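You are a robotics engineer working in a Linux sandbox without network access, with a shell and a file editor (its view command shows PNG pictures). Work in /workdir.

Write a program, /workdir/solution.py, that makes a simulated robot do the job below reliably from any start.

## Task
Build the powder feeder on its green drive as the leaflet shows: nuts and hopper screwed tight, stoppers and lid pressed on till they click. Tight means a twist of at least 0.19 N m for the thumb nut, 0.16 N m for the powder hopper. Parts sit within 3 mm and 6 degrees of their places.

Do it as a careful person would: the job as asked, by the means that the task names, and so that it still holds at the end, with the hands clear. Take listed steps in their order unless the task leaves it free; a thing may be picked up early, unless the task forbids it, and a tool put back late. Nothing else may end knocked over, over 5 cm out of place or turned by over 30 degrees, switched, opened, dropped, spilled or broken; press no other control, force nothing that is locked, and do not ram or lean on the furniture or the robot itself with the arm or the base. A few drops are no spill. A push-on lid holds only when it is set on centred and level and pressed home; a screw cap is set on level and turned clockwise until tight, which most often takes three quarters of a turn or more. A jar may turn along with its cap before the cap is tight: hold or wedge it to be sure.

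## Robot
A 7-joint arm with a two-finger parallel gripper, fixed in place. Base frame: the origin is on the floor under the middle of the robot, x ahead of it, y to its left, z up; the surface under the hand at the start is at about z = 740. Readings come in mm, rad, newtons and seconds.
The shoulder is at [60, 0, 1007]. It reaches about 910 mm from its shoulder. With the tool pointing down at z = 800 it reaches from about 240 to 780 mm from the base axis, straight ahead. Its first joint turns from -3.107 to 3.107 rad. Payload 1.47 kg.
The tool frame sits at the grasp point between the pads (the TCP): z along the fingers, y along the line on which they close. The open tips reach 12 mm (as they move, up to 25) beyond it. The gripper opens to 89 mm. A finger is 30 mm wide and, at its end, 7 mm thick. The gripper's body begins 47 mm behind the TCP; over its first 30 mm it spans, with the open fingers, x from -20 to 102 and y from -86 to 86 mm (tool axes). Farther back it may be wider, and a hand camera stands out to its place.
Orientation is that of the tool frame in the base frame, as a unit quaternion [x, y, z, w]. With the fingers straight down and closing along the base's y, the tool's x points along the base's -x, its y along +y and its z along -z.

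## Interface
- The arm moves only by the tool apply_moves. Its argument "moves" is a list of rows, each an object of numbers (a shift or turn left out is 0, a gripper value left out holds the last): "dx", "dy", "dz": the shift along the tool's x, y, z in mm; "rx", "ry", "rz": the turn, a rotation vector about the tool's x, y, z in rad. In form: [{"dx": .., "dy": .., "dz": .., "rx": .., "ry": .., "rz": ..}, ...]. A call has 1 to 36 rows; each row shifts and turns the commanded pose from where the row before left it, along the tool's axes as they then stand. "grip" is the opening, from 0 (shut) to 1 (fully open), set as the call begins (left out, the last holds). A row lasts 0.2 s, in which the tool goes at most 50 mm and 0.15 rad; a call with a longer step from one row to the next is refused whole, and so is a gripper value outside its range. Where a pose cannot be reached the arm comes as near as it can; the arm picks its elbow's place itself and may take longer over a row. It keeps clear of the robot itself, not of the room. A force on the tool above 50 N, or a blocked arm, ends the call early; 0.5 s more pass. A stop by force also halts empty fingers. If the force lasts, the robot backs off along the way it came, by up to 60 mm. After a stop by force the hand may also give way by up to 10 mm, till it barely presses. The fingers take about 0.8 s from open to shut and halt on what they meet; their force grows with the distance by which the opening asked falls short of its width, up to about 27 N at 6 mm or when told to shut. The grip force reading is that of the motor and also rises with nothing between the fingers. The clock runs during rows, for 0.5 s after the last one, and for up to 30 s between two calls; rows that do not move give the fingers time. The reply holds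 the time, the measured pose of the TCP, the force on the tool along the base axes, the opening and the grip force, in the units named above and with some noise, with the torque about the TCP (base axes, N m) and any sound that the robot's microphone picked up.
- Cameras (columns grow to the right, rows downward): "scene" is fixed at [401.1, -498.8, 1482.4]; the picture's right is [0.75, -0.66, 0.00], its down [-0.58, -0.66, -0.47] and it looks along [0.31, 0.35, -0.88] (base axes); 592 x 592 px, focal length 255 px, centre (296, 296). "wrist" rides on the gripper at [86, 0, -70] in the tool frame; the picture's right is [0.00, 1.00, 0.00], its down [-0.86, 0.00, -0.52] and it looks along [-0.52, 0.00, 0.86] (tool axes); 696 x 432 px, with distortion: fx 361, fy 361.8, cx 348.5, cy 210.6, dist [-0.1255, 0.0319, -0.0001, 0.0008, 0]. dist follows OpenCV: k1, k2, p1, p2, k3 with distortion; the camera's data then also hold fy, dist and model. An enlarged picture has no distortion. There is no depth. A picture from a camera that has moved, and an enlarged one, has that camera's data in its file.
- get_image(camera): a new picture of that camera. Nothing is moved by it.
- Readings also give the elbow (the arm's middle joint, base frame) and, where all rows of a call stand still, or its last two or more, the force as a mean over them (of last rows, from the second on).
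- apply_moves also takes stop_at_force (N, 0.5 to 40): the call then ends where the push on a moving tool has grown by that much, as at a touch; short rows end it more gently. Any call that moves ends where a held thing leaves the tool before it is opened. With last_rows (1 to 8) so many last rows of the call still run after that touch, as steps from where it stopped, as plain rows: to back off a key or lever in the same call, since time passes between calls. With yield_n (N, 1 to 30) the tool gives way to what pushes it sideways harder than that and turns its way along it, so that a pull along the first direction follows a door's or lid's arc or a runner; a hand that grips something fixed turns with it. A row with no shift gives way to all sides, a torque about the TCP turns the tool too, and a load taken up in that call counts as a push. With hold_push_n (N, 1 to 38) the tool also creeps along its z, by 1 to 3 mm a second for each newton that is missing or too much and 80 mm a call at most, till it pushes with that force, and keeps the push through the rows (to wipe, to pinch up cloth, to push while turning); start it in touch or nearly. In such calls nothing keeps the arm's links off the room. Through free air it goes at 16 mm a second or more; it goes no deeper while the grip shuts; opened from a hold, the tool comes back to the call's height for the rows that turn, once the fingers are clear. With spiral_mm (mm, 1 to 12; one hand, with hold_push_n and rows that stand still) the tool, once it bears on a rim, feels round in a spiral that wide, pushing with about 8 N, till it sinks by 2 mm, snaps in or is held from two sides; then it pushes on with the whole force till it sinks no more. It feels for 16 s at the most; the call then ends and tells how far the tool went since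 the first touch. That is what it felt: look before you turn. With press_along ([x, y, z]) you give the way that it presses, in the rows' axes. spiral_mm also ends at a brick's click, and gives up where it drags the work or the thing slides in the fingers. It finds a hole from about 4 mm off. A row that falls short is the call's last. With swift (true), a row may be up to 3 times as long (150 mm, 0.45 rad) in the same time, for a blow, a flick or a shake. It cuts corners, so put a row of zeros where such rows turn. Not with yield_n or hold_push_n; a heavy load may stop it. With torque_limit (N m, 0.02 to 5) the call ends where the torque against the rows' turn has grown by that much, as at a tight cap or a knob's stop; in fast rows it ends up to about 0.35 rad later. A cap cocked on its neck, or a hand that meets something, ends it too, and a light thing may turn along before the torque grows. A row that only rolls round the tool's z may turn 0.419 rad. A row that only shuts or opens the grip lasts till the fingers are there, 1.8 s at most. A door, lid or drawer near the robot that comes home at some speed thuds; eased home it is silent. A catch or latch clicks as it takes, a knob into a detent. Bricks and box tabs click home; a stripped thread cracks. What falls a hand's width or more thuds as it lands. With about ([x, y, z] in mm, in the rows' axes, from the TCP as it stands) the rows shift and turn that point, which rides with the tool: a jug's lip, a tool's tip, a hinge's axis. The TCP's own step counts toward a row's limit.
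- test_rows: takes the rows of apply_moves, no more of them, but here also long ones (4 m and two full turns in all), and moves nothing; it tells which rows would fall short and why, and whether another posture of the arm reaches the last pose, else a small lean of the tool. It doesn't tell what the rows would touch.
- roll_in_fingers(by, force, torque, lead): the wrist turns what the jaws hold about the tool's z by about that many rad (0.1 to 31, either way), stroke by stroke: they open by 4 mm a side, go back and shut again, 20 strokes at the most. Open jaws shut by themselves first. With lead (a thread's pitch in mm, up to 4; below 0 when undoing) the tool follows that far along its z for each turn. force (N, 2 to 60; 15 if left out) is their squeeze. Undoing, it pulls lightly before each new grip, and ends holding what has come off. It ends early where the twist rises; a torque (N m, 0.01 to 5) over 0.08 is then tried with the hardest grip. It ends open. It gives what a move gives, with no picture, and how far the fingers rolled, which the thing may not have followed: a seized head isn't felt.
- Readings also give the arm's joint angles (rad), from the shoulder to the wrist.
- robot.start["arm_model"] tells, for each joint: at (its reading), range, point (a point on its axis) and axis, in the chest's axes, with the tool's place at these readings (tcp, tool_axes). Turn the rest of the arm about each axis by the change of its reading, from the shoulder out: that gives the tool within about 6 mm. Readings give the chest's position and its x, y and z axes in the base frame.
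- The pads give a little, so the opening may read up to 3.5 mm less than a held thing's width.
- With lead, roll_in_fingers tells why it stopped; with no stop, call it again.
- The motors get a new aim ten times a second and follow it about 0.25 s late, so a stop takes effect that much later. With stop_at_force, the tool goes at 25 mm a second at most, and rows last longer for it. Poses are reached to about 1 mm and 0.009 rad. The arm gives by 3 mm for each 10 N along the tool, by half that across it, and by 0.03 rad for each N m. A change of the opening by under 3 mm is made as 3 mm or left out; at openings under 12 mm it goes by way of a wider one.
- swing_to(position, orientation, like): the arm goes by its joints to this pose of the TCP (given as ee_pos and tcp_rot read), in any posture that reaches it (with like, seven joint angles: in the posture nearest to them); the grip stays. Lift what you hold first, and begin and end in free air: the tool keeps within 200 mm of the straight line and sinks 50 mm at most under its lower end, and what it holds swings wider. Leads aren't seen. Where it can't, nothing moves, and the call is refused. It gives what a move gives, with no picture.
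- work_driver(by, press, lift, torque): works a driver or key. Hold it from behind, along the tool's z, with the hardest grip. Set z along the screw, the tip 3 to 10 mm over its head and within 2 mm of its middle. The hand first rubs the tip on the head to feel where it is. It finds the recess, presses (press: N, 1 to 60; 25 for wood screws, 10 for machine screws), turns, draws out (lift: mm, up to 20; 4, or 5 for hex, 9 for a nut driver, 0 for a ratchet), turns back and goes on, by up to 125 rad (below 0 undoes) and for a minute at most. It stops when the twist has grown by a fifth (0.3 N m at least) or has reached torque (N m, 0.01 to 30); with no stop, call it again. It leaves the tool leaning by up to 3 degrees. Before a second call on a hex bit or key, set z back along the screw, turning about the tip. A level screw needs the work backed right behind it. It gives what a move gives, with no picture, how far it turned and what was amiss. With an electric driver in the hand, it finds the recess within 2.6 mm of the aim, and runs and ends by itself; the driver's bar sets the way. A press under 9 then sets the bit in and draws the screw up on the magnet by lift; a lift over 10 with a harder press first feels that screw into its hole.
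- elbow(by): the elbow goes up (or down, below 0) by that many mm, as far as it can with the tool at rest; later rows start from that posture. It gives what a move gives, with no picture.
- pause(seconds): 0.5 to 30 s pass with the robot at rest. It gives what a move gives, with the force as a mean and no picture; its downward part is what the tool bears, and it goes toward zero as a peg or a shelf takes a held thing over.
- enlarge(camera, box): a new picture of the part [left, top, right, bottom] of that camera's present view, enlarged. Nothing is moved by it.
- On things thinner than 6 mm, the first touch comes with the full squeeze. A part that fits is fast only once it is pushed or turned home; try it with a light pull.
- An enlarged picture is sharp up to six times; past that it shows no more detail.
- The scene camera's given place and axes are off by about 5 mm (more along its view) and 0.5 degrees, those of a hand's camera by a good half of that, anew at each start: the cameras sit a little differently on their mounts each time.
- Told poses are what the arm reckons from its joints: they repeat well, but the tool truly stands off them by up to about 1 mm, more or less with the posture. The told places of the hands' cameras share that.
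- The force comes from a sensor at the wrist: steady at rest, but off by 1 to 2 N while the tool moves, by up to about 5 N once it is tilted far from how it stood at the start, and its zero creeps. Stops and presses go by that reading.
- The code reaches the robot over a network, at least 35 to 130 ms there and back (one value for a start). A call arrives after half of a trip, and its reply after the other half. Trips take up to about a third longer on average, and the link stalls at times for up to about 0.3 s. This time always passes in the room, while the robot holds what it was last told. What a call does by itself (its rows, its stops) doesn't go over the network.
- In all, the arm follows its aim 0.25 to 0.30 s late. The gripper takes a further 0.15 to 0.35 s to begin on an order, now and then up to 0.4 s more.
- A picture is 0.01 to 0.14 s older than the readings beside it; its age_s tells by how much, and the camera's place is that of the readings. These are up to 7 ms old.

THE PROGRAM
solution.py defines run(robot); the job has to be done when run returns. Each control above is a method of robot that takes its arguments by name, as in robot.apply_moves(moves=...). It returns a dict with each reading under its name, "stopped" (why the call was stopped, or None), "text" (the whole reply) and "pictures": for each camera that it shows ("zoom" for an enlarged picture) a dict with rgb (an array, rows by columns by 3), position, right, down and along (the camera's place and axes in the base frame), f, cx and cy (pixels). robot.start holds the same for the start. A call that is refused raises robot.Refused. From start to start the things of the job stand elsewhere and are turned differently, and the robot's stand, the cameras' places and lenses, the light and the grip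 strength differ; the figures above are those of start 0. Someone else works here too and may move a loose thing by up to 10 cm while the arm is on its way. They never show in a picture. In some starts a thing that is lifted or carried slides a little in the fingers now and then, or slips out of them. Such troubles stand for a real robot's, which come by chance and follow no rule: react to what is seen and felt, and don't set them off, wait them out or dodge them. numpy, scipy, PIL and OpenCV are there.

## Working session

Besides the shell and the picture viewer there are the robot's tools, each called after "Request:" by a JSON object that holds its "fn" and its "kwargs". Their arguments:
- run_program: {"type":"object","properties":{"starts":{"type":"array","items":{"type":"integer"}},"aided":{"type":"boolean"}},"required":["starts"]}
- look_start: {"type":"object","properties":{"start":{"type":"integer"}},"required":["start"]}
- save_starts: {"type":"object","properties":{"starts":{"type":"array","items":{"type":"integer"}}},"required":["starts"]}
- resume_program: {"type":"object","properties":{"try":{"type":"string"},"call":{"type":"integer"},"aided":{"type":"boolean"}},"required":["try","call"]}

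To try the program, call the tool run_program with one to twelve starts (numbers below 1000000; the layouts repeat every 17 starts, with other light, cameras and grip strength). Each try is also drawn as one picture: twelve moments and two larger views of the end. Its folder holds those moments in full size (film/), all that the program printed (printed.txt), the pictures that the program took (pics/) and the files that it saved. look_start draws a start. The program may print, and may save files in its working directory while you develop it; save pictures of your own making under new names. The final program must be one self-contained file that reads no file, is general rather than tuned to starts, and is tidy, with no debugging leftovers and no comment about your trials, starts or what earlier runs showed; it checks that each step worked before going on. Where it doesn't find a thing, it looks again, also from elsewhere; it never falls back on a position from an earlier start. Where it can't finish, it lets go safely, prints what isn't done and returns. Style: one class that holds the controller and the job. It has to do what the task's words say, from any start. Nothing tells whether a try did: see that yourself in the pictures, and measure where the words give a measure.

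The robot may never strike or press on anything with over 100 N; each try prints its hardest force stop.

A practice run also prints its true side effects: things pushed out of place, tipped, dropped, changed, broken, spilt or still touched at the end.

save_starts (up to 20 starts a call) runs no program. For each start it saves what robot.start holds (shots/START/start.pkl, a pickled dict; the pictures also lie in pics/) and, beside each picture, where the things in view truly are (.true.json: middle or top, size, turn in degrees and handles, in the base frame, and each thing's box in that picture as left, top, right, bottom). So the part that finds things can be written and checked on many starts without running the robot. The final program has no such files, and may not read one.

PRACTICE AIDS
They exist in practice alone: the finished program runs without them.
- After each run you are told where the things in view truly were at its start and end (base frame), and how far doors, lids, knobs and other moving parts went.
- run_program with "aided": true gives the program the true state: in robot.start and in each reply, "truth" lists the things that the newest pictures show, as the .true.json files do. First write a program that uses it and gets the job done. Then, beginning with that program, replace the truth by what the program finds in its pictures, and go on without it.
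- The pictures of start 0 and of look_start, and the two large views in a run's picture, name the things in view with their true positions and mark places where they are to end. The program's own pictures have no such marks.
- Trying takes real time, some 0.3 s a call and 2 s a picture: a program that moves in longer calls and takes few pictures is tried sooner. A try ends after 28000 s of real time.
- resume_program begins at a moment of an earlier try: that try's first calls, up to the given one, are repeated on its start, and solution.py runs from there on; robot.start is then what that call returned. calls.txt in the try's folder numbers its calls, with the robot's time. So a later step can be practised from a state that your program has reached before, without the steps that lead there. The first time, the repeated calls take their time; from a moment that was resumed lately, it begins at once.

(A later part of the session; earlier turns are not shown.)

```bash
cd /workdir; sed -n 1,450p dev/main.py
```

```text
"""Builds the powder feeder on its green drive, in the order of the leaflet.

Lengths are in mm. A pose is a 4 x 4 matrix; a part's frame has its origin in the
middle of its underside and z up along its axis.
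"""
from contextlib import suppress
from itertools import product
from types import SimpleNamespace as Record

import cv2
import numpy as np
from scipy import ndimage
from scipy.optimize import least_squares
from scipy.spatial import KDTree
from scipy.spatial.transform import Rotation

UP = np.array([0.0, 0.0, 1.0])
BENCH = 740.0
LOOKOUT = BENCH + 330
WITHIN_REACH = ((310, 980), (-560, 560))
EASY_SLACK, EASY_BEND = 9.0, 18.0
FULL_GAP = 88.8
FINGER_HALF_WIDTH = 15.5
LARGE = 60.0


# ---------------------------------------------------------------- geometry

def unit(v):
    return np.asarray(v, float) / (np.linalg.norm(v, axis=-1, keepdims=True) + 1e-12)


def shift(x=0.0, y=0.0, z=0.0):
    pose = np.eye(4)
    pose[:3, 3] = x, y, z
    return pose


def turn(x=0.0, y=0.0, z=0.0):
    """The pose that turns by a rotation vector, in degrees."""
    pose = np.eye(4)
    pose[:3, :3] = Rotation.from_rotvec([x, y, z], degrees=True).as_matrix()
    return pose


def nudge(six):
    return shift(*six[:3]) @ turn(*six[3:])


def apply(pose, points):
    return np.asarray(points, float) @ pose[:3, :3].T + pose[:3, 3]


def apply_each(poses, points):
    return points @ poses[:, :3, :3].transpose(0, 2, 1) + poses[:, None, :3, 3]


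def inverse(pose):
    return np.linalg.inv(pose)


def heading_of(v):
    return np.degrees(np.arctan2(v[1], v[0]))


def wrap(degrees):
    return (degrees + 180) % 360 - 180


def angle_between(a, b):
    return np.degrees(np.arccos(np.clip(unit(a) @ unit(b), -1, 1)))


def turn_between(a, b):
    return np.degrees(Rotation.from_matrix(a[:3, :3].T @ b[:3, :3]).magnitude())


def tilt_of(pose):
    return angle_between(pose[:3, 2], UP)


def downward(heading, lean=0.0):
    """Fingers down with the camera toward the heading, the tips leaning that way too."""
    return turn(z=heading) @ turn(y=-lean) @ turn(x=180)


HOME = shift(560, 0, LOOKOUT) @ downward(0, 10)


def between(a, b, share):
    spin = Rotation.from_matrix(a[:3, :3].T @ b[:3, :3]).as_rotvec(degrees=True)
    pose = a @ turn(*(spin * share))
    pose[:3, 3] += share * (b[:3, 3] - a[:3, 3])
    return pose


def circle(x, y, radius, z, spacing=1.2):
    """Points and tangents of a level circle."""
    count = int(np.clip(2 * np.pi * radius / spacing, 16, 120))
    a = (np.arange(count) + 0.5) * 2 * np.pi / count
    c, s = np.cos(a), np.sin(a)
    return np.c_[x + radius * c, y + radius * s, np.full(count, z)], np.c_[-s, c, 0 * a]


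def segment(a, b, spacing=1.5):
    """Points and tangents of a straight edge."""
    a, b = np.array(a, float), np.array(b, float)
    count = int(np.clip(np.linalg.norm(b - a) / spacing, 2, 40))
    share = (np.arange(count)[:, None] + 0.5) / count
    return a + share * (b - a), np.tile(unit(b - a), (count, 1))


def rectangle(x0, x1, y0, y1, z, spacing=1.5):
    corners = [(x0, y0, z), (x1, y0, z), (x1, y1, z), (x0, y1, z)]
    return [segment(corners[i - 1], corners[i], spacing) for i in range(4)]


def plate(x0, x1, y0, y1, z):
    return [segment((x, y0, z), (x, y1, z), 4) for x in np.linspace(x0, x1, (x1 - x0) // 4)]


# ---------------------------------------------------------------- the parts

def band(radius, low, top, slant=90):
    """Where the pads take a part: by a band of that radius, closing at that slant to its axis.

    A part that is taken askew may twist in the fingers, so it counts as held down to a small gap.
    """
    across, along = np.sin(np.radians(slant)), np.cos(np.radians(slant))
    width, askew = 2 * radius * across + (top - low) * along, 0 < slant < 90
    return Record(radius=radius, low=low, top=top, across=across, along=along, askew=askew, width=width,
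                  least=2.5 if askew else width - 3.8)


def anyhow(radius, height):
    """Holds for a small part that lies too near something to be taken properly."""
    return [band(radius, 0, height, slant) for slant in range(0, 90, 15)]


def shape(name, section, face, holds=(), marks=(), bulk=(), period=0, reversible=False):
    """A turned part.

    section: the (radius, height) corners of its cross-section.
    face: the height of its telling level face, then its coloured rings (colour, radii, x, y).
    holds: the band by which it is fitted, then any by which it can be shifted when that is out of reach.
    marks: further edges that show on it; bulk: further edges that stand in the way.
    period: the turn about its axis after which it looks the same again; 0 if it is round.
    reversible: whether it is the same either way up.
    """
    section = np.array(section, float)
    solid = np.zeros((int(section[:, 1].max() * 10) + 3, int(section[:, 0].max() * 10) + 3), np.uint8)
    cv2.fillPoly(solid, [np.round(section * 10).astype(np.int32) + (0, 1)], 1)
    solid = ndimage.binary_erosion(solid, np.ones((3, 3)), border_value=1)
    shell = [edge[0] for edge in bulk]
    for a, b in zip(section, np.roll(section, -1, 0)):
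        for radius, z in np.linspace(a, b, int(np.linalg.norm(b - a) / 10) + 1, endpoint=False):
            shell.append(circle(0, 0, radius, z, 6)[0])
    shell, (radius, height) = np.vstack(shell), section.max(0)
    return Record(name=name, face=face, section=section, solid=solid, holds=holds, period=period,
                  keyed=period >= 180, reversible=reversible, radius=radius, height=height,
                  edges=[circle(0, 0, r, z) for r, z in section if r > 0] + list(marks), shell=shell,
                  size=2 * np.linalg.norm(shell - height / 2 * UP, axis=1).max(),
                  stands=shell[shell[:, 2] < 1.5, 0].max() > height / 6, lies=height > shell[:, 0].max())


def washer_section(bore, radius):
    return [(bore, .5), (bore + .5, 0), (radius - .4, 0), (radius, .4),
            (radius, 3.6), (radius - .4, 4), (bore + .5, 4), (bore, 3.5)]


def fin_edges():
    for angle in range(0, 360, 60):
        for y in (-1.55, 1.55):
            yield segment(*apply(turn(z=angle), [(5, y, 56.6), (21.4, y, 56.6)]), 2.5)


DRIVE_HEIGHT = 40.0
TRAY_HEIGHT, PEG_HEIGHT = 22.0, 8.0
PLATTER_TOP = 4.0
STUD_Y, STUD_TOP = 61.0, 54.0
COVER_THICKNESS = 8.0
NECK_X = 16.0
STIRRER_PLAY = 3.5
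NUT_TORQUE, HOPPER_TORQUE = 0.19, 0.16
SHOE_HOLES = {'black': (-42, -17), 'white': (-42, 17)}
STOPPER_HOLES = {'red': (-53, -58), 'blue': (-53, 58)}
STUD_HOLES = [(-NECK_X, STUD_Y), (-NECK_X, -STUD_Y)]

DRIVE = shape(
    'drive', [(0, .5), (41, .5), (41, 1.8), (39.5, 4), (5, 4), (5, 22.1), (3.8, 23.6), (0, 23.6)],
    face=(2, ('metal', 8, 37, 0, 0), *[('green', 0, 12, x, y) for x in (-38, 38) for y in (-63, 63)]),
    marks=[circle(0, y, r, z, .4) for y in (STUD_Y, -STUD_Y) for r, z in ((2, STUD_TOP), (3, 52.5))],
    bulk=plate(-56, 56, -81, 81, 0) + plate(-12, 12, -103, 103, 8 - DRIVE_HEIGHT)
    + [segment((0, y, 0), (0, y, STUD_TOP + 3), 4) for y in (STUD_Y, -STUD_Y)], period=180)
THRUST_WASHER = shape('white thrust washer', washer_section(5.3, 15.95),
                      face=(4, ('white', 7, 14, 0, 0)), holds=[band(16, -4, 4)], reversible=True)
BRASS_WASHER = shape('brass washer', washer_section(3.4, 9),
                     face=(4, ('brass', 4, 8, 0, 0)), holds=[band(9, -4, 4)], reversible=True)
DISC = shape(
    'metering disc',
    [(5.35, 0), (37.3, 0), (37.3, 3.8), (36.5, 4.6), (9.6, 5.2), (9.6, 14.25), (9, 14.85), (5.35, 14.85)],
    face=(4, ('brass', 14, 34, 0, 0)), holds=[band(9.6, 6, 15.4), band(37.3, -4, 4)])
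RING = shape('chamber ring', [(41.6, .5), (49, .5), (49, 25.6), (42.5, 26), (41.7, 24.6)],
             face=(26, ('blue', 43, 48, 0, 0)), holds=[band(4.7, 15.5, 26)], reversible=True)
COVER = shape(
    'chamber cover', [(8, 8), (15, 8), (15, 23), (14.1, 24), (8.8, 24), (8, 23.1)],
    face=(8, *[('metal', 0, 20, 10, y) for y in (-50, 50)],
          *[(colour, 3, 9, *at) for colour, at in STOPPER_HOLES.items()]),
    marks=rectangle(-67, 35, -76, 76, 8)
    + [circle(*at, 3.5, 8, .6) for at in STUD_HOLES]
    + [circle(*at, r, 8) for at in SHOE_HOLES.values() for r in (6.5, 12)]
    + [circle(*at, r, 8) for at in STOPPER_HOLES.values() for r in (3.5, 9)],
    bulk=plate(-67, 35, -76, 76, 8) + rectangle(-67, 35, -76, 76, 0, 6),
    holds=[band(15, 10, 24)], period=360)
NUT = shape(
    'thumb nut',
    [(3.35, .8), (4.15, 0), (6.5, 0), (7, .5), (7, 7.05), (12, 7.05), (12.4, 7.45),
     (12.4, 16.6), (12, 17), (4.15, 17), (3.35, 16.2)],
    face=(17, ('metal', 5, 11, 0, 0)), holds=[band(12.5, 9.5, 17), *anyhow(12.5, 17)])
SHOES = {colour: shape(
    f'{colour} shoe', [(0, 0), (4.6, 0), (5.9, 1.3), (5.9, 19.6), (9, 19.6), (9, 34.4), (8.4, 35), (0, 35)],
    face=(35, (colour, 0, 7, 0, 0)), holds=[band(9, 24, 35), *anyhow(9, 35)])
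    for colour in SHOE_HOLES}
STOPPERS = {colour: shape(
    f'{colour} stopper',
    [(0, 0), (1, 0), (2.9, 2), (2.9, 8.5), (4.5, 8.5), (4.5, 14.3), (6.9, 14.3), (6.9, 27.5), (6.4, 28), (0, 28)],
    face=(28, (colour, 0, 5, 0, 0)), holds=[band(7, 16, 28), *anyhow(7, 28)])
    for colour in STOPPER_HOLES}
HOPPER = shape(
    'powder hopper',
    [(15.5, 0), (19.15, 0), (19.15, 18.55), (26.95, 36.75), (26.95, 49.4), (26.95, 79.3), (26.95, 96),
     (23.9, 96), (23.9, 37), (8, 16), (8, 14), (15.5, 14)],
    face=(96, ('metal', 0, 26, 0, 0)), holds=[band(27, 74, 96), band(27, 38, 60)])
STIRRER = shape(
    'stirrer',
    [(0, 57), (3, 57), (3, 78.2), (6, 78.2), (6, 101.5), (5.5, 102), (0, 102)],
    face=(102, ('red', 0, 5, 0, 0)), marks=fin_edges(),
    bulk=[circle(0, 0, r, z, 6) for r, z in ((3, 0), (7, 6), (3, 20), (22, 34), (22, 45), (22, 57))],
    holds=[band(6, 86, 102), band(22, 34, 57, slant=85)], period=60)
LID = shape(
    'hopper lid', [(0, 1), (29.8, 1), (29.8, 13.2), (28.8, 14.2), (12, 14.2), (12, 33), (11, 34), (0, 34)],
    face=(14, ('black', 0, 27, 0, 0)), holds=[band(12, 18, 34), band(29.8, 1, 14)])


# The plainest things come first: what stands where they do cannot be another part.
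KIT = [DRIVE, COVER, RING, DISC, HOPPER, LID, STIRRER, THRUST_WASHER, SHOES['white'], *STOPPERS.values(),
       BRASS_WASHER, BRASS_WASHER, NUT, NUT, SHOES['black']]


def middle_of(kind, pose):
    return apply(pose, (0, 0, kind.height / 2))


def lying_at(kind, spot, heading, tilt=90.0):
    """The pose of a part that rests on a spot, with its top tilted toward the heading."""
    pose = turn(z=heading) @ turn(y=tilt) @ shift(z=-kind.height / 2)
    return shift(*spot) @ shift(z=-apply(pose, kind.shell)[:, 2].min()) @ pose


def is_seated(kind, pose, seat):
    turned = turn_between(pose, seat) if kind.keyed else tilt_of(pose)
    return turned < 5 and np.linalg.norm(middle_of(kind, pose) - middle_of(kind, seat)) < max(2.5, kind.height / 24)


def outline(kind, eye):
    """The edges of a part that show from the eye, as points and tangents in its frame."""
    edges = list(kind.edges)
    toward, away = np.arctan2(eye[1], eye[0]), np.hypot(eye[0], eye[1])
    for (r0, z0), (r1, z1) in zip(kind.section, np.roll(kind.section, -1, 0)):
        if z1 - z0 > 3:
            grazing = (r0 + (eye[2] - z0) * (r1 - r0) / (z1 - z0)) / max(away, 1e-6)
            for a in toward + np.arccos(grazing) * np.array([1, -1]) if abs(grazing) < 1 else ():
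                c, s = np.cos(a), np.sin(a)
                edges.append(segment((r0 * c, r0 * s, z0), (r1 * c, r1 * s, z1), 1.0))
    points, tangents = (np.vstack(column) for column in zip(*edges))
    steps = np.r_[0.2:2:0.2, 2:110:1.0]
    rays = points[:, None] + unit(eye - points)[:, None] * steps[:, None]
    rows = np.clip(np.round(rays[..., 2] * 10) + 1, 0, kind.solid.shape[0] - 1).astype(int)
    columns = np.minimum(np.hypot(rays[..., 0], rays[..., 1]) * 10 + .5, kind.solid.shape[1] - 1)
    shown = ~kind.solid[rows, columns.astype(int)].any(1)
    return points[shown], tangents[shown]


# ---------------------------------------------------------------- the hand

def tip_reach(gap):
    """How far the fingertips stand beyond the TCP."""
    return np.interp(gap, [0, 8, 26, 36, 53, 74, 88.8], [23.9, 24.4, 24.5, 23.8, 21.8, 17, 11.9])


def hand_boxes(gap):
    """The fingers and the gripper's body as boxes (low corner, high corner) in the tool frame."""
    g, tip = gap / 2, tip_reach(gap)
    finger = np.array([
        [(-16, g, tip - 42), (16, g + 8, tip + .3)],
        [(-10, g, tip - 42), (10, g + 14, tip - 9)],
        [(-15, g - 2, tip - 70), (15, g + 22, tip - 38)],
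        [(-9, g + 10, tip - 95), (9, 57 + .35 * gap, tip - 52)]])
    other = np.sort(finger * (1, -1, 1), axis=1)
    body = np.array([
        [(-26, -53, -150), (26, 53, -47)], [(-38, -50, -285), (38, 50, -95)],
        [(-58, -16, -122), (-30, 16, -84)], [(35, -6, -132), (80, 6, -88)],
        [(74, -15, -103), (111, 15, -65)]])
    return np.concatenate([finger, other, body])


def lowest_tip(pose, gap):
    """The lowest corner of the fingertips."""
    corners = apply(pose, [(x, y, tip_reach(gap)) for x in (-FINGER_HALF_WIDTH, FINGER_HALF_WIDTH)
                           for y in (-gap / 2 - 7, gap / 2 + 7)])
    return corners[:, 2].min()


def behind_fingers(view, points):
    """Which points the fingers hide from the hand camera."""
    to_tool = inverse(view.tool)
    eye = apply(to_tool, view.pose[:3, 3])
    rays = (apply(to_tool, points) - eye)[..., None, None, :]
    share = (hand_boxes(view.gap - 1.6)[:8] - eye) / np.where(np.abs(rays) < 1e-6, 1e-6, rays)
    enter, leave = share.min(-2).max(-1), share.max(-2).min(-1)
    return ((enter < leave) & (enter < 1) & (leave > 0)).any(-1)


# ---------------------------------------------------------------- pictures

def camera_pose(picture):
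    pose = shift(*picture['position'])
    axes = np.array([picture['right'], picture['down'], picture['along']], float).T
    pose[:3, :3] = Rotation.from_matrix(axes).as_matrix()
    return pose


def project(view, points):
    local = (np.asarray(points, float) - view.pose[:3, 3]) @ view.pose[:3, :3]
    depth = np.maximum(local[..., 2], 1)
    x, y = local[..., 0] / depth, local[..., 1] / depth
    if view.dist is not None:
        k1, k2, p1, p2 = view.dist[:4]
        r2 = x * x + y * y
        gain = 1 + k1 * r2 + k2 * r2 * r2
        x, y = (x * gain + 2 * p1 * x * y + p2 * (r2 + 2 * x * x),
                y * gain + p1 * (r2 + 2 * y * y) + 2 * p2 * x * y)
    return np.stack([view.cx + view.fx * x, view.cy + view.fy * y], -1)


def in_picture(view, pixels, margin=0):
    size = np.array(view.rgb.shape[1::-1])
    return ((pixels >= margin) & (pixels <= size - 1 - margin)).all(-1)


def sample(image, pixels):
    flat = pixels.reshape(-1, 2).astype(np.float32)
    padded = np.vstack([flat, np.zeros((-len(flat) % 1024, 2), np.float32)]).reshape(-1, 1024, 2)
    values = cv2.remap(image, padded, None, cv2.INTER_LINEAR, borderValue=0)
    return values.reshape(-1, *image.shape[2:])[:len(flat)].reshape(pixels.shape[:-1] + image.shape[2:])


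def edge_strength(view, pixels, normals, blur):
    """How much more the picture changes along the normals than across them, against its grain."""
    if blur not in view.slopes:
        image = np.sqrt(view.rgb.astype(np.float32) + 6)
        slopes = [ndimage.gaussian_filter(image, (blur, blur, 0), order=order)
                  for order in ((0, 1, 0), (1, 0, 0))]
        grain = 2.5 * np.median(np.abs(slopes[0][::3, ::3])) + 0.03 / blur
        view.slopes[blur] = np.concatenate(slopes, -1) / grain
    slopes = view.slopes[blur]
    gx, gy = sample(slopes[..., :3].copy(), pixels), sample(slopes[..., 3:].copy(), pixels)
    nx, ny = normals[..., :1], normals[..., 1:]
    along = np.sqrt(((gx * nx + gy * ny) ** 2).mean(-1))
    across = np.sqrt(((gx * ny - gy * nx) ** 2).mean(-1))
    return np.maximum(along - across, 0)


def shown_edges(view, kind, pose):
    """A part's visible edge points, with their pixels and their normals in the picture."""
    points, tangents = outline(kind, apply(inverse(pose), view.pose[:3, 3]))
    pixels = project(view, apply(pose, points))
    along = unit(project(view, apply(pose, points + 0.1 * tangents)) - pixels)
    keep = in_picture(view, pixels, 4) & ~behind_fingers(view, apply(pose, points))
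    return points[keep], pixels[keep], along[keep][:, ::-1] * (1, -1)


def pixel_size(view, point):
    return (np.asarray(point) - view.pose[:3, 3]) @ view.pose[:3, 2] / view.fx


def edge_scores(view, points, normals, trials, blur):
    """How well the picture bears out a part's edge points at each of the trial poses."""
    stride = len(points) // 250 + 1
    scores = []
    for batch in np.array_split(trials, len(trials) // 1500 + 1):
        pixels = project(view, apply_each(batch, points[::stride]))
        strength = edge_strength(view, pixels, normals[::stride], blur)
        scores.append((strength / (strength + 3)).mean(1))
    return np.concatenate(scores)


def search(view, kind, pose, shifts=(), turns=(), leans=()):
    """Searches, coarse to fine and either way, up to the given shifts, turns about the top and leans about the foot."""
    ranges = np.array([(*v, 0, 0, 0) for v in shifts] + [(0, 0, 0, *v) for v in turns]
                      + [(*np.cross(np.radians(v), kind.height * pose[:3, 2]), *v) for v in leans], float)
    while True:
        points, pixels, normals = shown_edges(view, kind, pose)
        if len(points) < 20:
            return pose
        probes = project(view, apply_each(moved(kind, pose, ranges / 50), points))
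        spans = 50 * np.percentile(np.abs(((probes - pixels) * normals).sum(-1)), 90, axis=1) + 1e-6
        step = 1.0
        while np.prod(2 * np.round(spans / step) + 1) > 4000:
            step *= 1.15
        amounts = np.stack(np.meshgrid(*(steps_within(1, step / span) for span in spans)), -1)
        trials = moved(kind, pose, amounts.reshape(-1, len(spans)) @ ranges)
        blur = float(np.clip(2 ** np.round(np.log2(step * .75)), 1, 8))
        pose = trials[edge_scores(view, points, normals, trials, blur).argmax()]
        if step == 1:
            return pose
        ranges = ranges * np.minimum(1.6 * step / spans, 1)[:, None]


def moved(kind, pose, changes):
    """The poses that a part has after these shifts and turns about its top."""
    top = apply(pose, (0, 0, kind.height))
    spins = Rotation.from_rotvec(changes[:, 3:], degrees=True).as_matrix()
    poses = np.tile(np.eye(4), (len(changes), 1, 1))
    poses[:, :3, :3] = spins @ pose[:3, :3]
    poses[:, :3, 3] = top + changes[:, :3] + spins @ (pose[:3, 3] - top)
    return poses


def steps_within(limit, step):
    count = int(limit / step + 0.5)
    return np.arange(-count, count + 1) * step


def sight(view, kind, pose):
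    """The direction in which the camera sees a part's top."""
    return unit(apply(pose, (0, 0, kind.height)) - view.pose[:3, 3])


def slide_search(view, kind, pose, radius, depth=0.0, spin=0.0):
    return search(view, kind, pose, [(radius, 0, 0), (0, radius, 0), depth * sight(view, kind, pose)], [spin * UP])


def match_edges(view, kind, pose, reach):
    """Pairs each visible edge point with the nearest edge in the picture."""
    points, pixels, normals = shown_edges(view, kind, pose)
    if len(points) < 20:
        return Record(view=view, points=points[:0], pixels=pixels[:0], normals=normals[:0], count=20)
    offsets = np.arange(-reach, reach + 0.01, 0.25)
    strength = edge_strength(view, pixels[:, None] + offsets[:, None] * normals[:, None],
```

```bash
cd /workdir; sed -n 450,900p dev/main.py
```

```text
    strength = edge_strength(view, pixels[:, None] + offsets[:, None] * normals[:, None],
                             normals[:, None], 1.0)
    inner = strength[:, 1:-1]
    peaks = (inner >= strength[:, :-2]) & (inner > strength[:, 2:]) & (inner > 1.5)
    worth = np.where(peaks, np.sqrt(inner) / (1 + (2 * offsets[1:-1] / reach) ** 2), 0)
    found = peaks.any(1)
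    pixels = pixels + offsets[1:-1][worth.argmax(1), None] * normals
    return Record(view=view, points=points[found], pixels=pixels[found], normals=normals[found],
                  count=len(points))


def misfit(match, pose):
    return ((project(match.view, apply(pose, match.points)) - match.pixels) * match.normals).sum(1)


def refine(views, kind, pose, freedom):
    """Fits a pose to the edges in some views. Gives it with the share of edges that agree.

    freedom: how far the pose may be expected to be off, in mm along and degrees about the part's axes.
    """
    start, amount, freedom = pose, np.zeros(6), np.array(freedom, float)

    def misfits(pose):
        return np.concatenate([misfit(match, pose) for match in matches])

    for reach in (3.0, 2.0, 1.5):
        matches = [match_edges(view, kind, pose, reach) for view in views]
        if len(misfits(pose)) < 12:
            return start, 0.0
        amount = least_squares(lambda a: np.r_[misfits(start @ nudge(a * freedom)), a],
                               amount, loss='soft_l1', f_scale=0.5).x
        pose = start @ nudge(amount * freedom)
    return pose, (np.abs(misfits(pose)) < 1).sum() / sum(match.count for match in matches)


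def better_fit(view, kind, poses, freedom):
    """The best of the fits that start from each of the poses."""
    return max((refine([view], kind, pose, freedom) for pose in poses), key=lambda fit: fit[1])


def shrunk(view, point, cell):
    """The view with coarser pixels, each that many mm wide at the point."""
    scale = min(pixel_size(view, point) / cell, 1)
    return Record(rgb=cv2.resize(view.rgb, None, fx=scale, fy=scale, interpolation=cv2.INTER_AREA),
                  fx=view.fx * scale, fy=view.fy * scale, cx=(view.cx + .5) * scale - .5,
                  cy=(view.cy + .5) * scale - .5, dist=view.dist, slopes={}, pose=view.pose, tool=view.tool,
                  gap=view.gap)


def attitudes(kind, heading):
    """The ways in which a part may lie, about 12 degrees apart."""
    spins = heading + (np.arange(-32, 33, 8) if kind.keyed else np.arange(0, kind.period or 1, 20))
    for tilt in range(0, 37 if kind.keyed else 97 if kind.reversible else 181, 12):
        for a in np.linspace(0, 2 * np.pi, int(30 * np.sin(np.radians(tilt))) + 1, endpoint=False):
            for spin in spins:
                yield turn(tilt * np.cos(a), tilt * np.sin(a)) @ turn(z=spin)


def lie_of(views, kind, guess):
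    """Tries every attitude of a part near a guessed pose. Gives the best pose with its share of edges."""
    middle, cell = middle_of(kind, guess), max(kind.size / 50, 0.5)
    levels = [[shrunk(view, middle, cell / finer) for view in views] for finer in (1, 2, 4)]
    steps = 1.5 * np.arange(-12, 13)
    offsets = np.stack(np.meshgrid(steps, steps), -1)[:, :, None]
    shifts = cell * np.stack(np.meshgrid(steps, steps, steps), -1).reshape(-1, 3)
    lookups = [(project(view, middle + shifts) - project(view, middle)) / 1.5 + 12 for view in levels[0]]
    found = []
    for attitude in attitudes(kind, heading_of(guess[:3, 0])):
        pose, scores = shift(*middle) @ attitude @ shift(z=-kind.height / 2), np.zeros(len(shifts))
        for view, lookup in zip(levels[0], lookups):
            _, pixels, normals = shown_edges(view, kind, pose)
            stride = len(pixels) // 100 + 1
            if len(pixels) >= 20:
                strength = edge_strength(view, pixels[::stride] + offsets, normals[::stride], 1.0)
                scores += sample((strength / (strength + 3)).mean(-1).astype(np.float32), lookup)
        found.append((shift(*shifts[scores.argmax()]) @ pose, scores.max()))
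    poses = [pose for pose, _ in sorted(found, key=lambda fit: -fit[1])]
    for count, level in zip((24, 12, 6), levels):
        fits = [refine(level, kind, pose, (10, 10, 10, 10, 10, 10 if kind.period else 0))
                for pose in poses[:count] + [guess]]
        # A plain underside fits easily, so an attitude that explains more edges counts for more.
        fits.sort(key=lambda fit: -fit[1] * len(shown_edges(level[0], kind, fit[0])[0]) ** 0.3)
        poses = [pose for pose, _ in fits]
    return fits[0]


def meeting_point(eyes, points, trust=0.2):
    """The point nearest to the lines of sight from the eyes through the points, and its distance from them."""
    across = [np.eye(3) - np.outer(ray, ray) for ray in unit(np.array(points) - eyes)]
    rows = np.vstack(across + [trust * np.eye(3)])
    wanted = np.concatenate([a @ eye for a, eye in zip(across, eyes)] + [trust * np.mean(points, axis=0)])
    point = np.linalg.lstsq(rows, wanted, rcond=None)[0]
    return point, np.linalg.norm(rows @ point - wanted)


# ---------------------------------------------------------------- finding things

CELL = 2.0
# Range of brightness, tint (red and blue over green) and its tolerance: logarithms, against the bench.
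COLOURS = {
    'bench': ((-.5, .4), (0, 0), .06),
    'green': ((-.6, 0), (-.23, .01), .1),
    'tray': ((-.6, -.1), (.05, .15), .05),
    'metal': ((-.9, .9), (.12, .09), .06),
    'white': ((.25, .9), (.13, .05), .08),
    'black': ((-1.8, -.42), (.12, .1), .07),
    'brass': ((-.8, .6), (.33, -.65), .35),
    'red': ((-1.2, .1), (1, .03), .5),
    'blue': ((-1, .2), (-.2, .52), .25),
    'paper': ((0, .9), (.15, 0), .07)}


def hues(kind):
    return {'metal' if colour in ('white', 'black') else colour for colour, *_ in kind.face[1:]}


def level_grid(window, z, spacing=CELL):
    x, y = np.meshgrid(np.arange(*window[0], spacing), np.arange(*window[1], spacing), indexing='ij')
    return np.stack([x, y, np.full(x.shape, z)], -1)


def add_tones(view):
    """Adds the picture's colours against the bench's, and the mask of what the fingers leave clear."""
    clear = np.ones(view.rgb.shape[:2], np.uint8)
    for box in hand_boxes(view.gap)[:8]:
        corners = np.stack(np.meshgrid(*box.T), -1).reshape(-1, 3)
        pixels = np.clip(project(view, apply(view.tool, corners)), -5000, 5000).astype(np.int32)
        cv2.fillConvexPoly(clear, cv2.convexHull(pixels), 0)
    view.clear = ndimage.binary_erosion(clear, iterations=10).astype(np.float32)
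    tones = np.log(cv2.GaussianBlur(view.rgb.astype(np.float32), (0, 0), .7) + 8)
    pixels = project(view, level_grid(((420, 850), (-470, 350)), BENCH, 8))
    view.tones = tones - np.median(sample(tones, pixels[sample(view.clear, pixels) > .9]), axis=0)
    return view


def without(view, things):
    """The view with the edges of some things toned down, so that they are not soon taken for another's."""
    weights = np.ones_like(view.clear)
    for thing in things:
        for x, y in shown_edges(view, thing.kind, thing.pose)[1].round().astype(int).tolist():
            cv2.circle(weights, (x, y), 2, .35, -1)
    return Record(**{**vars(view), 'clear': view.clear * weights})


def likeness(tones, colour):
    (dark, bright), (red, blue), tolerance = COLOURS[colour]
    r, g, b = np.moveaxis(tones, -1, 0)
    level = (r + g + b) / 3
    off = (((level - np.clip(level, dark, bright)) / .1) ** 2
           + ((r - g - red) ** 2 + (b - g - blue) ** 2) / tolerance ** 2)
    return 1 / (1 + off * off)


def laid_flat(views, grid):
    """Each view's tones on a level grid, with how clearly it sees the cells."""
    for view in views:
        pixels = project(view, grid)
        clear = sample(view.clear, pixels)
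        if clear.any():
            yield sample(view.tones, pixels), clear


def evidence(views, grid, colours):
    """Maps of some colours, and of the edges' doubled direction, as the views agree on them."""
    maps = np.zeros((len(colours) + 3, *grid.shape[:2]), np.float32)
    for tones, clear in laid_flat(views, grid):
        gx, gy = (cv2.Sobel(tones, -1, *order, scale=1 / 8) for order in ((0, 1), (1, 0)))
        xx, xy, yy = (np.einsum('ijk,ijk->ij', *pair) for pair in ((gx, gx), (gx, gy), (gy, gy)))
        seen, power = clear > .3, (xx + yy + .003) / np.maximum(clear, .3)
        maps += seen * np.array([*(likeness(tones, c) for c in colours), (xx - yy) / power, 2 * xy / power, seen])
    maps = maps[:-1] / (maps[-1] + .3)
    return dict(zip(colours, maps)), maps[-2:]


def face_score(kind, angle, colours, edges):
    """How well a part's face, turned by that angle, suits each cell of the maps."""
    height, *rings = kind.face
    half = int(np.linalg.norm(kind.shell[:, :2], axis=1).max() / CELL) + 2
    cells = apply(turn(z=-angle), level_grid([(-half * CELL, half * CELL + 1)] * 2, 0))
    score = 1.0
    for colour, inner, outer, x, y in rings:
        away = np.hypot(cells[..., 0] - x, cells[..., 1] - y)
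        stencil = ((away >= inner) & (away <= outer)).astype(np.float32)
        score = score * np.maximum(correlate(colours[colour], stencil / stencil.sum()), 0) ** (1 / len(rings))
    points, tangents = (apply(turn(z=angle), np.vstack(column)) for column in zip(*kind.edges))
    level = (np.abs(points[:, 2] - height) < 1.6) & (np.abs(tangents[:, 2]) < .1)
    doubled = 2 * np.arctan2(tangents[level, 1], tangents[level, 0])
    agreement = 0.0
    for field, weights in zip(edges, (-np.cos(doubled), -np.sin(doubled))):
        stencil = np.zeros(cells.shape[:2], np.float32)
        np.add.at(stencil, tuple((np.round(points[level, :2] / CELL).astype(int) + half).T), weights)
        agreement = agreement + correlate(field, stencil / level.sum())
    return score * np.maximum(agreement, 0)


def flank_score(kind, angle, colours, edges):
    """How well a part on its side, with its top toward that angle, suits each cell of the maps."""
    half = int(kind.size / 2 / CELL) + 3
    along, aside, _ = np.moveaxis(
        apply(turn(z=-angle), level_grid([(-half * CELL, half * CELL + 1)] * 2, 0)), -1, 0)
    widths = (kind.solid * np.arange(kind.solid.shape[1])).max(1) / 10
    width = np.interp(10 * (along + kind.height / 2), np.arange(len(widths)), widths, left=0, right=0)
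    stencil = np.clip((width - np.abs(aside)) / CELL + .5, 0, width > 0).astype(np.float32)
    gx, gy = np.gradient(ndimage.gaussian_filter(stencil, .5))
    agreement = (correlate(edges[0], gx * gx - gy * gy) + correlate(edges[1], 2 * gx * gy)) / (gx * gx + gy * gy).sum()
    return np.maximum(correlate(colours[kind.face[1][0]], stencil / stencil.sum()), 0) * np.maximum(agreement, 0)


def correlate(image, stencil):
    return cv2.filter2D(image, -1, stencil, borderType=cv2.BORDER_CONSTANT)


def sightings(views, kind, window, heights, lying=False):
    """The places in a window where a part seems to stand, or to lie, as (score, pose)."""
    found = []
    for z in heights:
        grid = level_grid(window, z + (kind.radius if lying else kind.face[0]))
        maps = evidence(views, grid, sorted({ring[0] for ring in kind.face[1:]}))
        for angle in (range(0, 360, 15) if lying
                      else np.arange(0, kind.period, 4) - kind.period / 2 if kind.keyed else (0,)):
            score = (flank_score if lying else face_score)(kind, angle, *maps)
            peaks = (score == cv2.dilate(score, np.ones((9, 9)))) & (score > max(.1, score.max() / 4))
            for peak, (x, y, _) in zip(score[peaks], grid[peaks]):
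                spot = x, y, max(z, BENCH)
                found.append((peak, lying_at(kind, spot, angle) if lying else shift(*spot) @ turn(z=angle)))
    return found


def patches(views, kind, last):
    """The places round its last pose that have much of a part's colour, whatever the shape, as (score, pose)."""
    colour, blur = kind.face[1][0], min(kind.size / 3, 34) / CELL
    window = [(middle - 220, middle + 220) for middle in last[:2, 3]]
    grids = np.array([level_grid(window, BENCH + z) for z in range(10, 171, 8)])
    score = ndimage.gaussian_filter([evidence(views, grid, [colour])[0][colour] ** 2 for grid in grids],
                                    (1, blur, blur), mode=('nearest', 'constant', 'constant'))
    peaks = (score == ndimage.maximum_filter(score, 9)) & (score > score.max() / 3)
    level = turn(z=heading_of(last[:3, 0])) @ shift(z=-kind.height / 2)
    return [(0.2 * peak / score.max(), shift(*point) @ level) for peak, point in zip(score[peaks], grids[peaks])]


def straight_run(points, least):
    """The longest straight run among some points on the bench, if it has that many of them.

    Gives the points along it and its normal, which points away from the robot.
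    """
    if len(points) < least:
        return None
    angles = np.radians(np.arange(0, 360, .5))
    normals = np.c_[np.cos(angles), np.sin(angles), 0 * angles]
    strips = np.maximum(points @ normals.T // 8, 0).astype(int)
    votes = np.array([np.convolve(np.bincount(column, minlength=200), (1, 1))[2:200] for column in strips.T])
    best, strip = np.unravel_index(votes.argmax(), votes.shape)
    run = points[np.abs(points @ normals[best] - 8 * (strip + 2)) < 9]
    if len(run) < least:
        return None
    middle = run.mean(0)
    along = np.linalg.svd(run - middle, full_matrices=False)[2][0]
    reach = (run - middle) @ along
    normal = np.cross(along, UP)
    return middle + np.arange(reach.min() - 20, reach.max() + 20, 12)[:, None] * along, normal * np.sign(normal @ middle)


def tray_top(views):
    """Points all over the top of the parts tray, up to its edges."""
    grid = level_grid(WITHIN_REACH, BENCH + TRAY_HEIGHT)
    shown = ndimage.binary_opening(evidence(views, grid, ['tray'])[0]['tray'] > .5, np.ones((8, 8)))
    labels, count = ndimage.label(ndimage.binary_dilation(shown, iterations=8))
    if not count:
        return np.zeros((1, 3))
    cells = grid[shown & (labels == np.bincount(labels[shown]).argmax())]
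    middle, size, angle = cv2.minAreaRect(cells[:, :2].astype(np.float32))
    x, y = np.meshgrid(*(np.linspace(-half, half, int(half / 2)) for half in np.array(size) / 2 + CELL))
    return apply(shift(*middle, BENCH + TRAY_HEIGHT) @ turn(z=angle), np.c_[x.ravel(), y.ravel(), 0 * x.ravel()])


def surroundings(views):
    """Points of what bounds the work place: the neighbour's side of the yellow line, the leaflet and the wall."""
    bearings = np.radians(np.arange(-65, 65, .6))
    rays = np.c_[np.cos(bearings), np.sin(bearings), 0 * bearings]
    grid = rays[:, None] * np.arange(350.0, 1120, 4)[:, None] + BENCH * UP
    flat = [(tones, clear > .99) for tones, clear in laid_flat(views, grid)]
    seen = sum(mask for _, mask in flat)
    bench, paper, yellow = (sum(likeness(tones, colour) * mask for tones, mask in flat) / np.maximum(seen, 1)
                            for colour in ('bench', 'paper', 'brass'))
    labels, _ = ndimage.label(ndimage.binary_opening(bench > .4, np.ones((3, 3))))
    bench = (labels > 0) & (np.bincount(labels.ravel())[labels] > 1500)
    ends = {True: [], False: []}
    for ray in np.flatnonzero(bench.any(1)):
        last = np.flatnonzero(bench[ray])[-1]
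        if (seen[ray, last:last + 9] > 0).sum() == 9:
            ends[bool(paper[ray, last + 1:last + 6].max() > .8)].append(grid[ray, last])
    sheets = [np.zeros((1, 3))]
    for points, least, start, slope, extent in (
            (grid[yellow > .5], 80, (15, 60), (1, 0), 200),
            (np.array(ends[True]), 15, (-4, 0), (.57, .82), 330),
            (np.array(ends[False]), 15, (-4, 0), (0, 1), 700)):
        run = straight_run(points, least)
        if run is not None:
            for outward, up in start + np.arange(0, extent, 12)[:, None] * slope:
                sheets.append(run[0] + outward * run[1] + up * UP)
    return np.vstack(sheets)


# ---------------------------------------------------------------- controller and job

class FeederBuilder:
    """Drives the arm and builds the feeder."""

    def __init__(self, robot):
        self.robot = robot
        self.state = robot.start
        self.goal = self.tool()
        self.mount = np.zeros(6)
        self.lens = robot.start['pictures']['wrist']
        self.things = [Record(kind=kind, pose=None, last=np.eye(4), fitted=False, upset=False, misses=[], failed=[])
                       for kind in KIT]
        self.drive = self.things[0]
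        self.room = self.tray = self.cup = self.pegs = self.bare = np.zeros((1, 3))
        self.held = self.hold = self.grip = self.seen = None
        self.clicks = 0
        model = robot.start['arm_model']
        joints = np.array(model['point'], float)
        to_wrist = np.array(model['tool_axes']) @ (joints[4] - model['tcp'])
        self.shoulder = joints[1] + robot.start['chest position']
        self.wrist_back, self.wrist_aside = -to_wrist[2], np.hypot(*to_wrist[:2])
        self.upper_arm, self.forearm = np.linalg.norm(joints[3:5] - joints[[1, 3]], axis=1)
        self.crook = np.radians(angle_between(joints[4] - joints[3], model['axis'][4]))
        self.camera = inverse(self.tool()) @ camera_pose(self.lens)

    # ------------------------------------------------------------ moving

    def tool(self):
        pose = shift(*self.state['ee_pos'])
        pose[:3, :3] = Rotation.from_quat(self.state['tcp_rot']).as_matrix()
        return pose

    def gap(self):
        return self.state['finger_gap']

    def command(self, control, **arguments):
        self.state = getattr(self.robot, control)(**arguments)
        self.clicks += 'heard: snap' in self.state['text'] or 'heard: click' in self.state['text']

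    def check_hold(self):
        """Raises LookupError if the held part has left the fingers."""
        if self.held and self.gap() < self.hold.least:
            thing, self.held, self.goal = self.held, None, self.tool()
            thing.pose, thing.upset = self.goal @ self.grip, True
            raise LookupError(f'the {thing.kind.name} slipped out of the fingers')

    def follow(self, poses, step=45.0, swivel=8.0, rest=0, **options):
        """Goes through the poses in straight lines. Tells whether the tool got to the last."""
        rows, aims, at = [], [], self.goal
        for start, pose in zip([self.goal] + poses, poses):
            count = int(max(np.linalg.norm((pose - start)[:3, 3]) / step, turn_between(start, pose) / swivel) + 0.99)
            for index in range(count):
                # Rows are sent in round figures; what that leaves over is made up in the next one.
                change = inverse(at) @ between(start, pose, (index + 1) / count)
                values = np.r_[change[:3, 3].round(1), Rotation.from_matrix(change[:3, :3]).as_rotvec().round(3)]
                rows.append(dict(zip(('dx', 'dy', 'dz', 'rx', 'ry', 'rz'), values.tolist())))
                at = at @ shift(*values[:3]) @ turn(*np.degrees(values[3:]))
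                aims.append(at)
        rows += [{'dz': 0.0}] * rest
        aims += [at] * rest
        for first in range(0, len(rows), 36):
            self.command('apply_moves', moves=rows[first:first + 36], **options)
            self.goal = aims[first:first + 36][-1]
            self.check_hold()
            if self.state['stopped'] or 'out of reach' in self.state['text']:
                self.goal = self.tool()
                return False
        return True

    def go(self, poses, **options):
        """Follows the poses through free air, and raises LookupError if the tool stays short of the last."""
        if not self.follow(poses, **options) and (
                self.state['stopped'] or np.linalg.norm((self.tool() - poses[-1])[:3, 3]) > 4):
            raise LookupError('the arm did not get through')

    def settle(self, pose, tolerance=0.5):
        """Goes to a pose in free air and trims what the arm's servos leave over."""
        self.go([pose], step=20, rest=2)
        for _ in range(3):
            error = (pose - self.tool())[:3, 3]
            if np.hypot(*error[:2]) < tolerance:
                break
            self.follow([shift(*(error * (0.7, 0.7, 0))) @ self.goal], rest=2)

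    def set_gap(self, gap):
        self.follow([], rest=4, grip=float(np.clip(gap / FULL_GAP, 0, 1)))

    def feel_down(self, distance, force, step=1.0):
        """Lowers the tool by up to that distance. Tells whether it touched something."""
        return not self.follow([shift(z=-distance) @ self.goal], step=step, stop_at_force=force)

    def bearing(self, point):
        return heading_of(np.asarray(point)[:2] - self.shoulder[:2])

    def posture(self, pose):
        """How the arm stands, with its elbow up, at a pose of the tool."""
        axis, back = pose[:3, 2], pose[:3, 3] - self.wrist_back * pose[:3, 2]
        along = back - self.shoulder
        for _ in range(4):
            aside = unit(along - (along @ axis) * axis)
            wrist = back - self.wrist_aside * aside
            span = wrist - self.shoulder
            reach = np.sqrt(span @ span)
            corner = (self.forearm ** 2 + reach ** 2 - self.upper_arm ** 2) / (2 * self.forearm * reach)
            pitch = np.arcsin(span[2] / reach) - np.arccos(min(corner, 1)) - self.crook
            level = unit(span * (1, 1, 0))
            along = np.cos(pitch) * level + np.sin(pitch) * UP
        downturn = axis @ (np.sin(pitch) * level - np.cos(pitch) * UP)
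        return Record(wrist=wrist, along=along, slack=self.upper_arm + self.forearm - reach,
                      bend=angle_between(along, axis) * (downturn > -0.1), wound=aside @ pose[:3, 0] < -0.92)

    def strain(self, pose):
        """What a pose costs for leaving the arm nearly stretched or the wrist nearly straight; infinite out of reach."""
        arm = self.posture(pose)
        if arm.slack < 3 or arm.bend < 9 or arm.wound:
            return np.inf
        return 100 * (arm.slack < EASY_SLACK) + 60 * (arm.bend < EASY_BEND)

    def eased(self, pose):
        """The pose, drawn toward the shoulder and righted till it does not strain the arm."""
        inward = unit((self.shoulder - pose[:3, 3]) * (1, 1, 0))
        for _ in range(100):
            arm = self.posture(pose)
            if arm.slack < EASY_SLACK:
                pose = shift(*(3 * inward)) @ pose
            elif arm.bend < EASY_BEND:
                pose = pose @ turn(*(2 * unit(np.cross(UP, inward @ pose[:3, :3]))))
            else:
                break
        return pose

    def obstacles(self, *ignored):
        shells = [apply(thing.pose, thing.kind.shell) for thing in self.things
                  if thing.pose is not None and thing is not self.held
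                  and not any(thing is other for other in ignored)]
        return np.vstack(shells + [self.room, self.tray, self.cup, self.pegs])

    def clearance(self, pose, gap, points):
        """The least distance, up to 25, of the hand, wrist and forearm from the points and the bench."""
        boxes = hand_boxes(gap)
        local = apply(inverse(pose), points)
        local = local[((local > boxes.min((0, 1)) - 25) & (local < boxes.max((0, 1)) + 25)).all(1), None]
        beyond = np.maximum(boxes[:, 0] - local, local - boxes[:, 1])
        least = (np.linalg.norm(np.maximum(beyond, 0), axis=2) + np.minimum(beyond.max(2), 0)).min(initial=25)
        least = min(least, (boxes[8:] * pose[2, :3]).min(1).sum(1).min() + pose[2, 3] - BENCH)
        arm = self.posture(pose)
        for centre in ((arm.wrist + apply(pose, (0, 0, 40 - self.wrist_back))) / 2,
```

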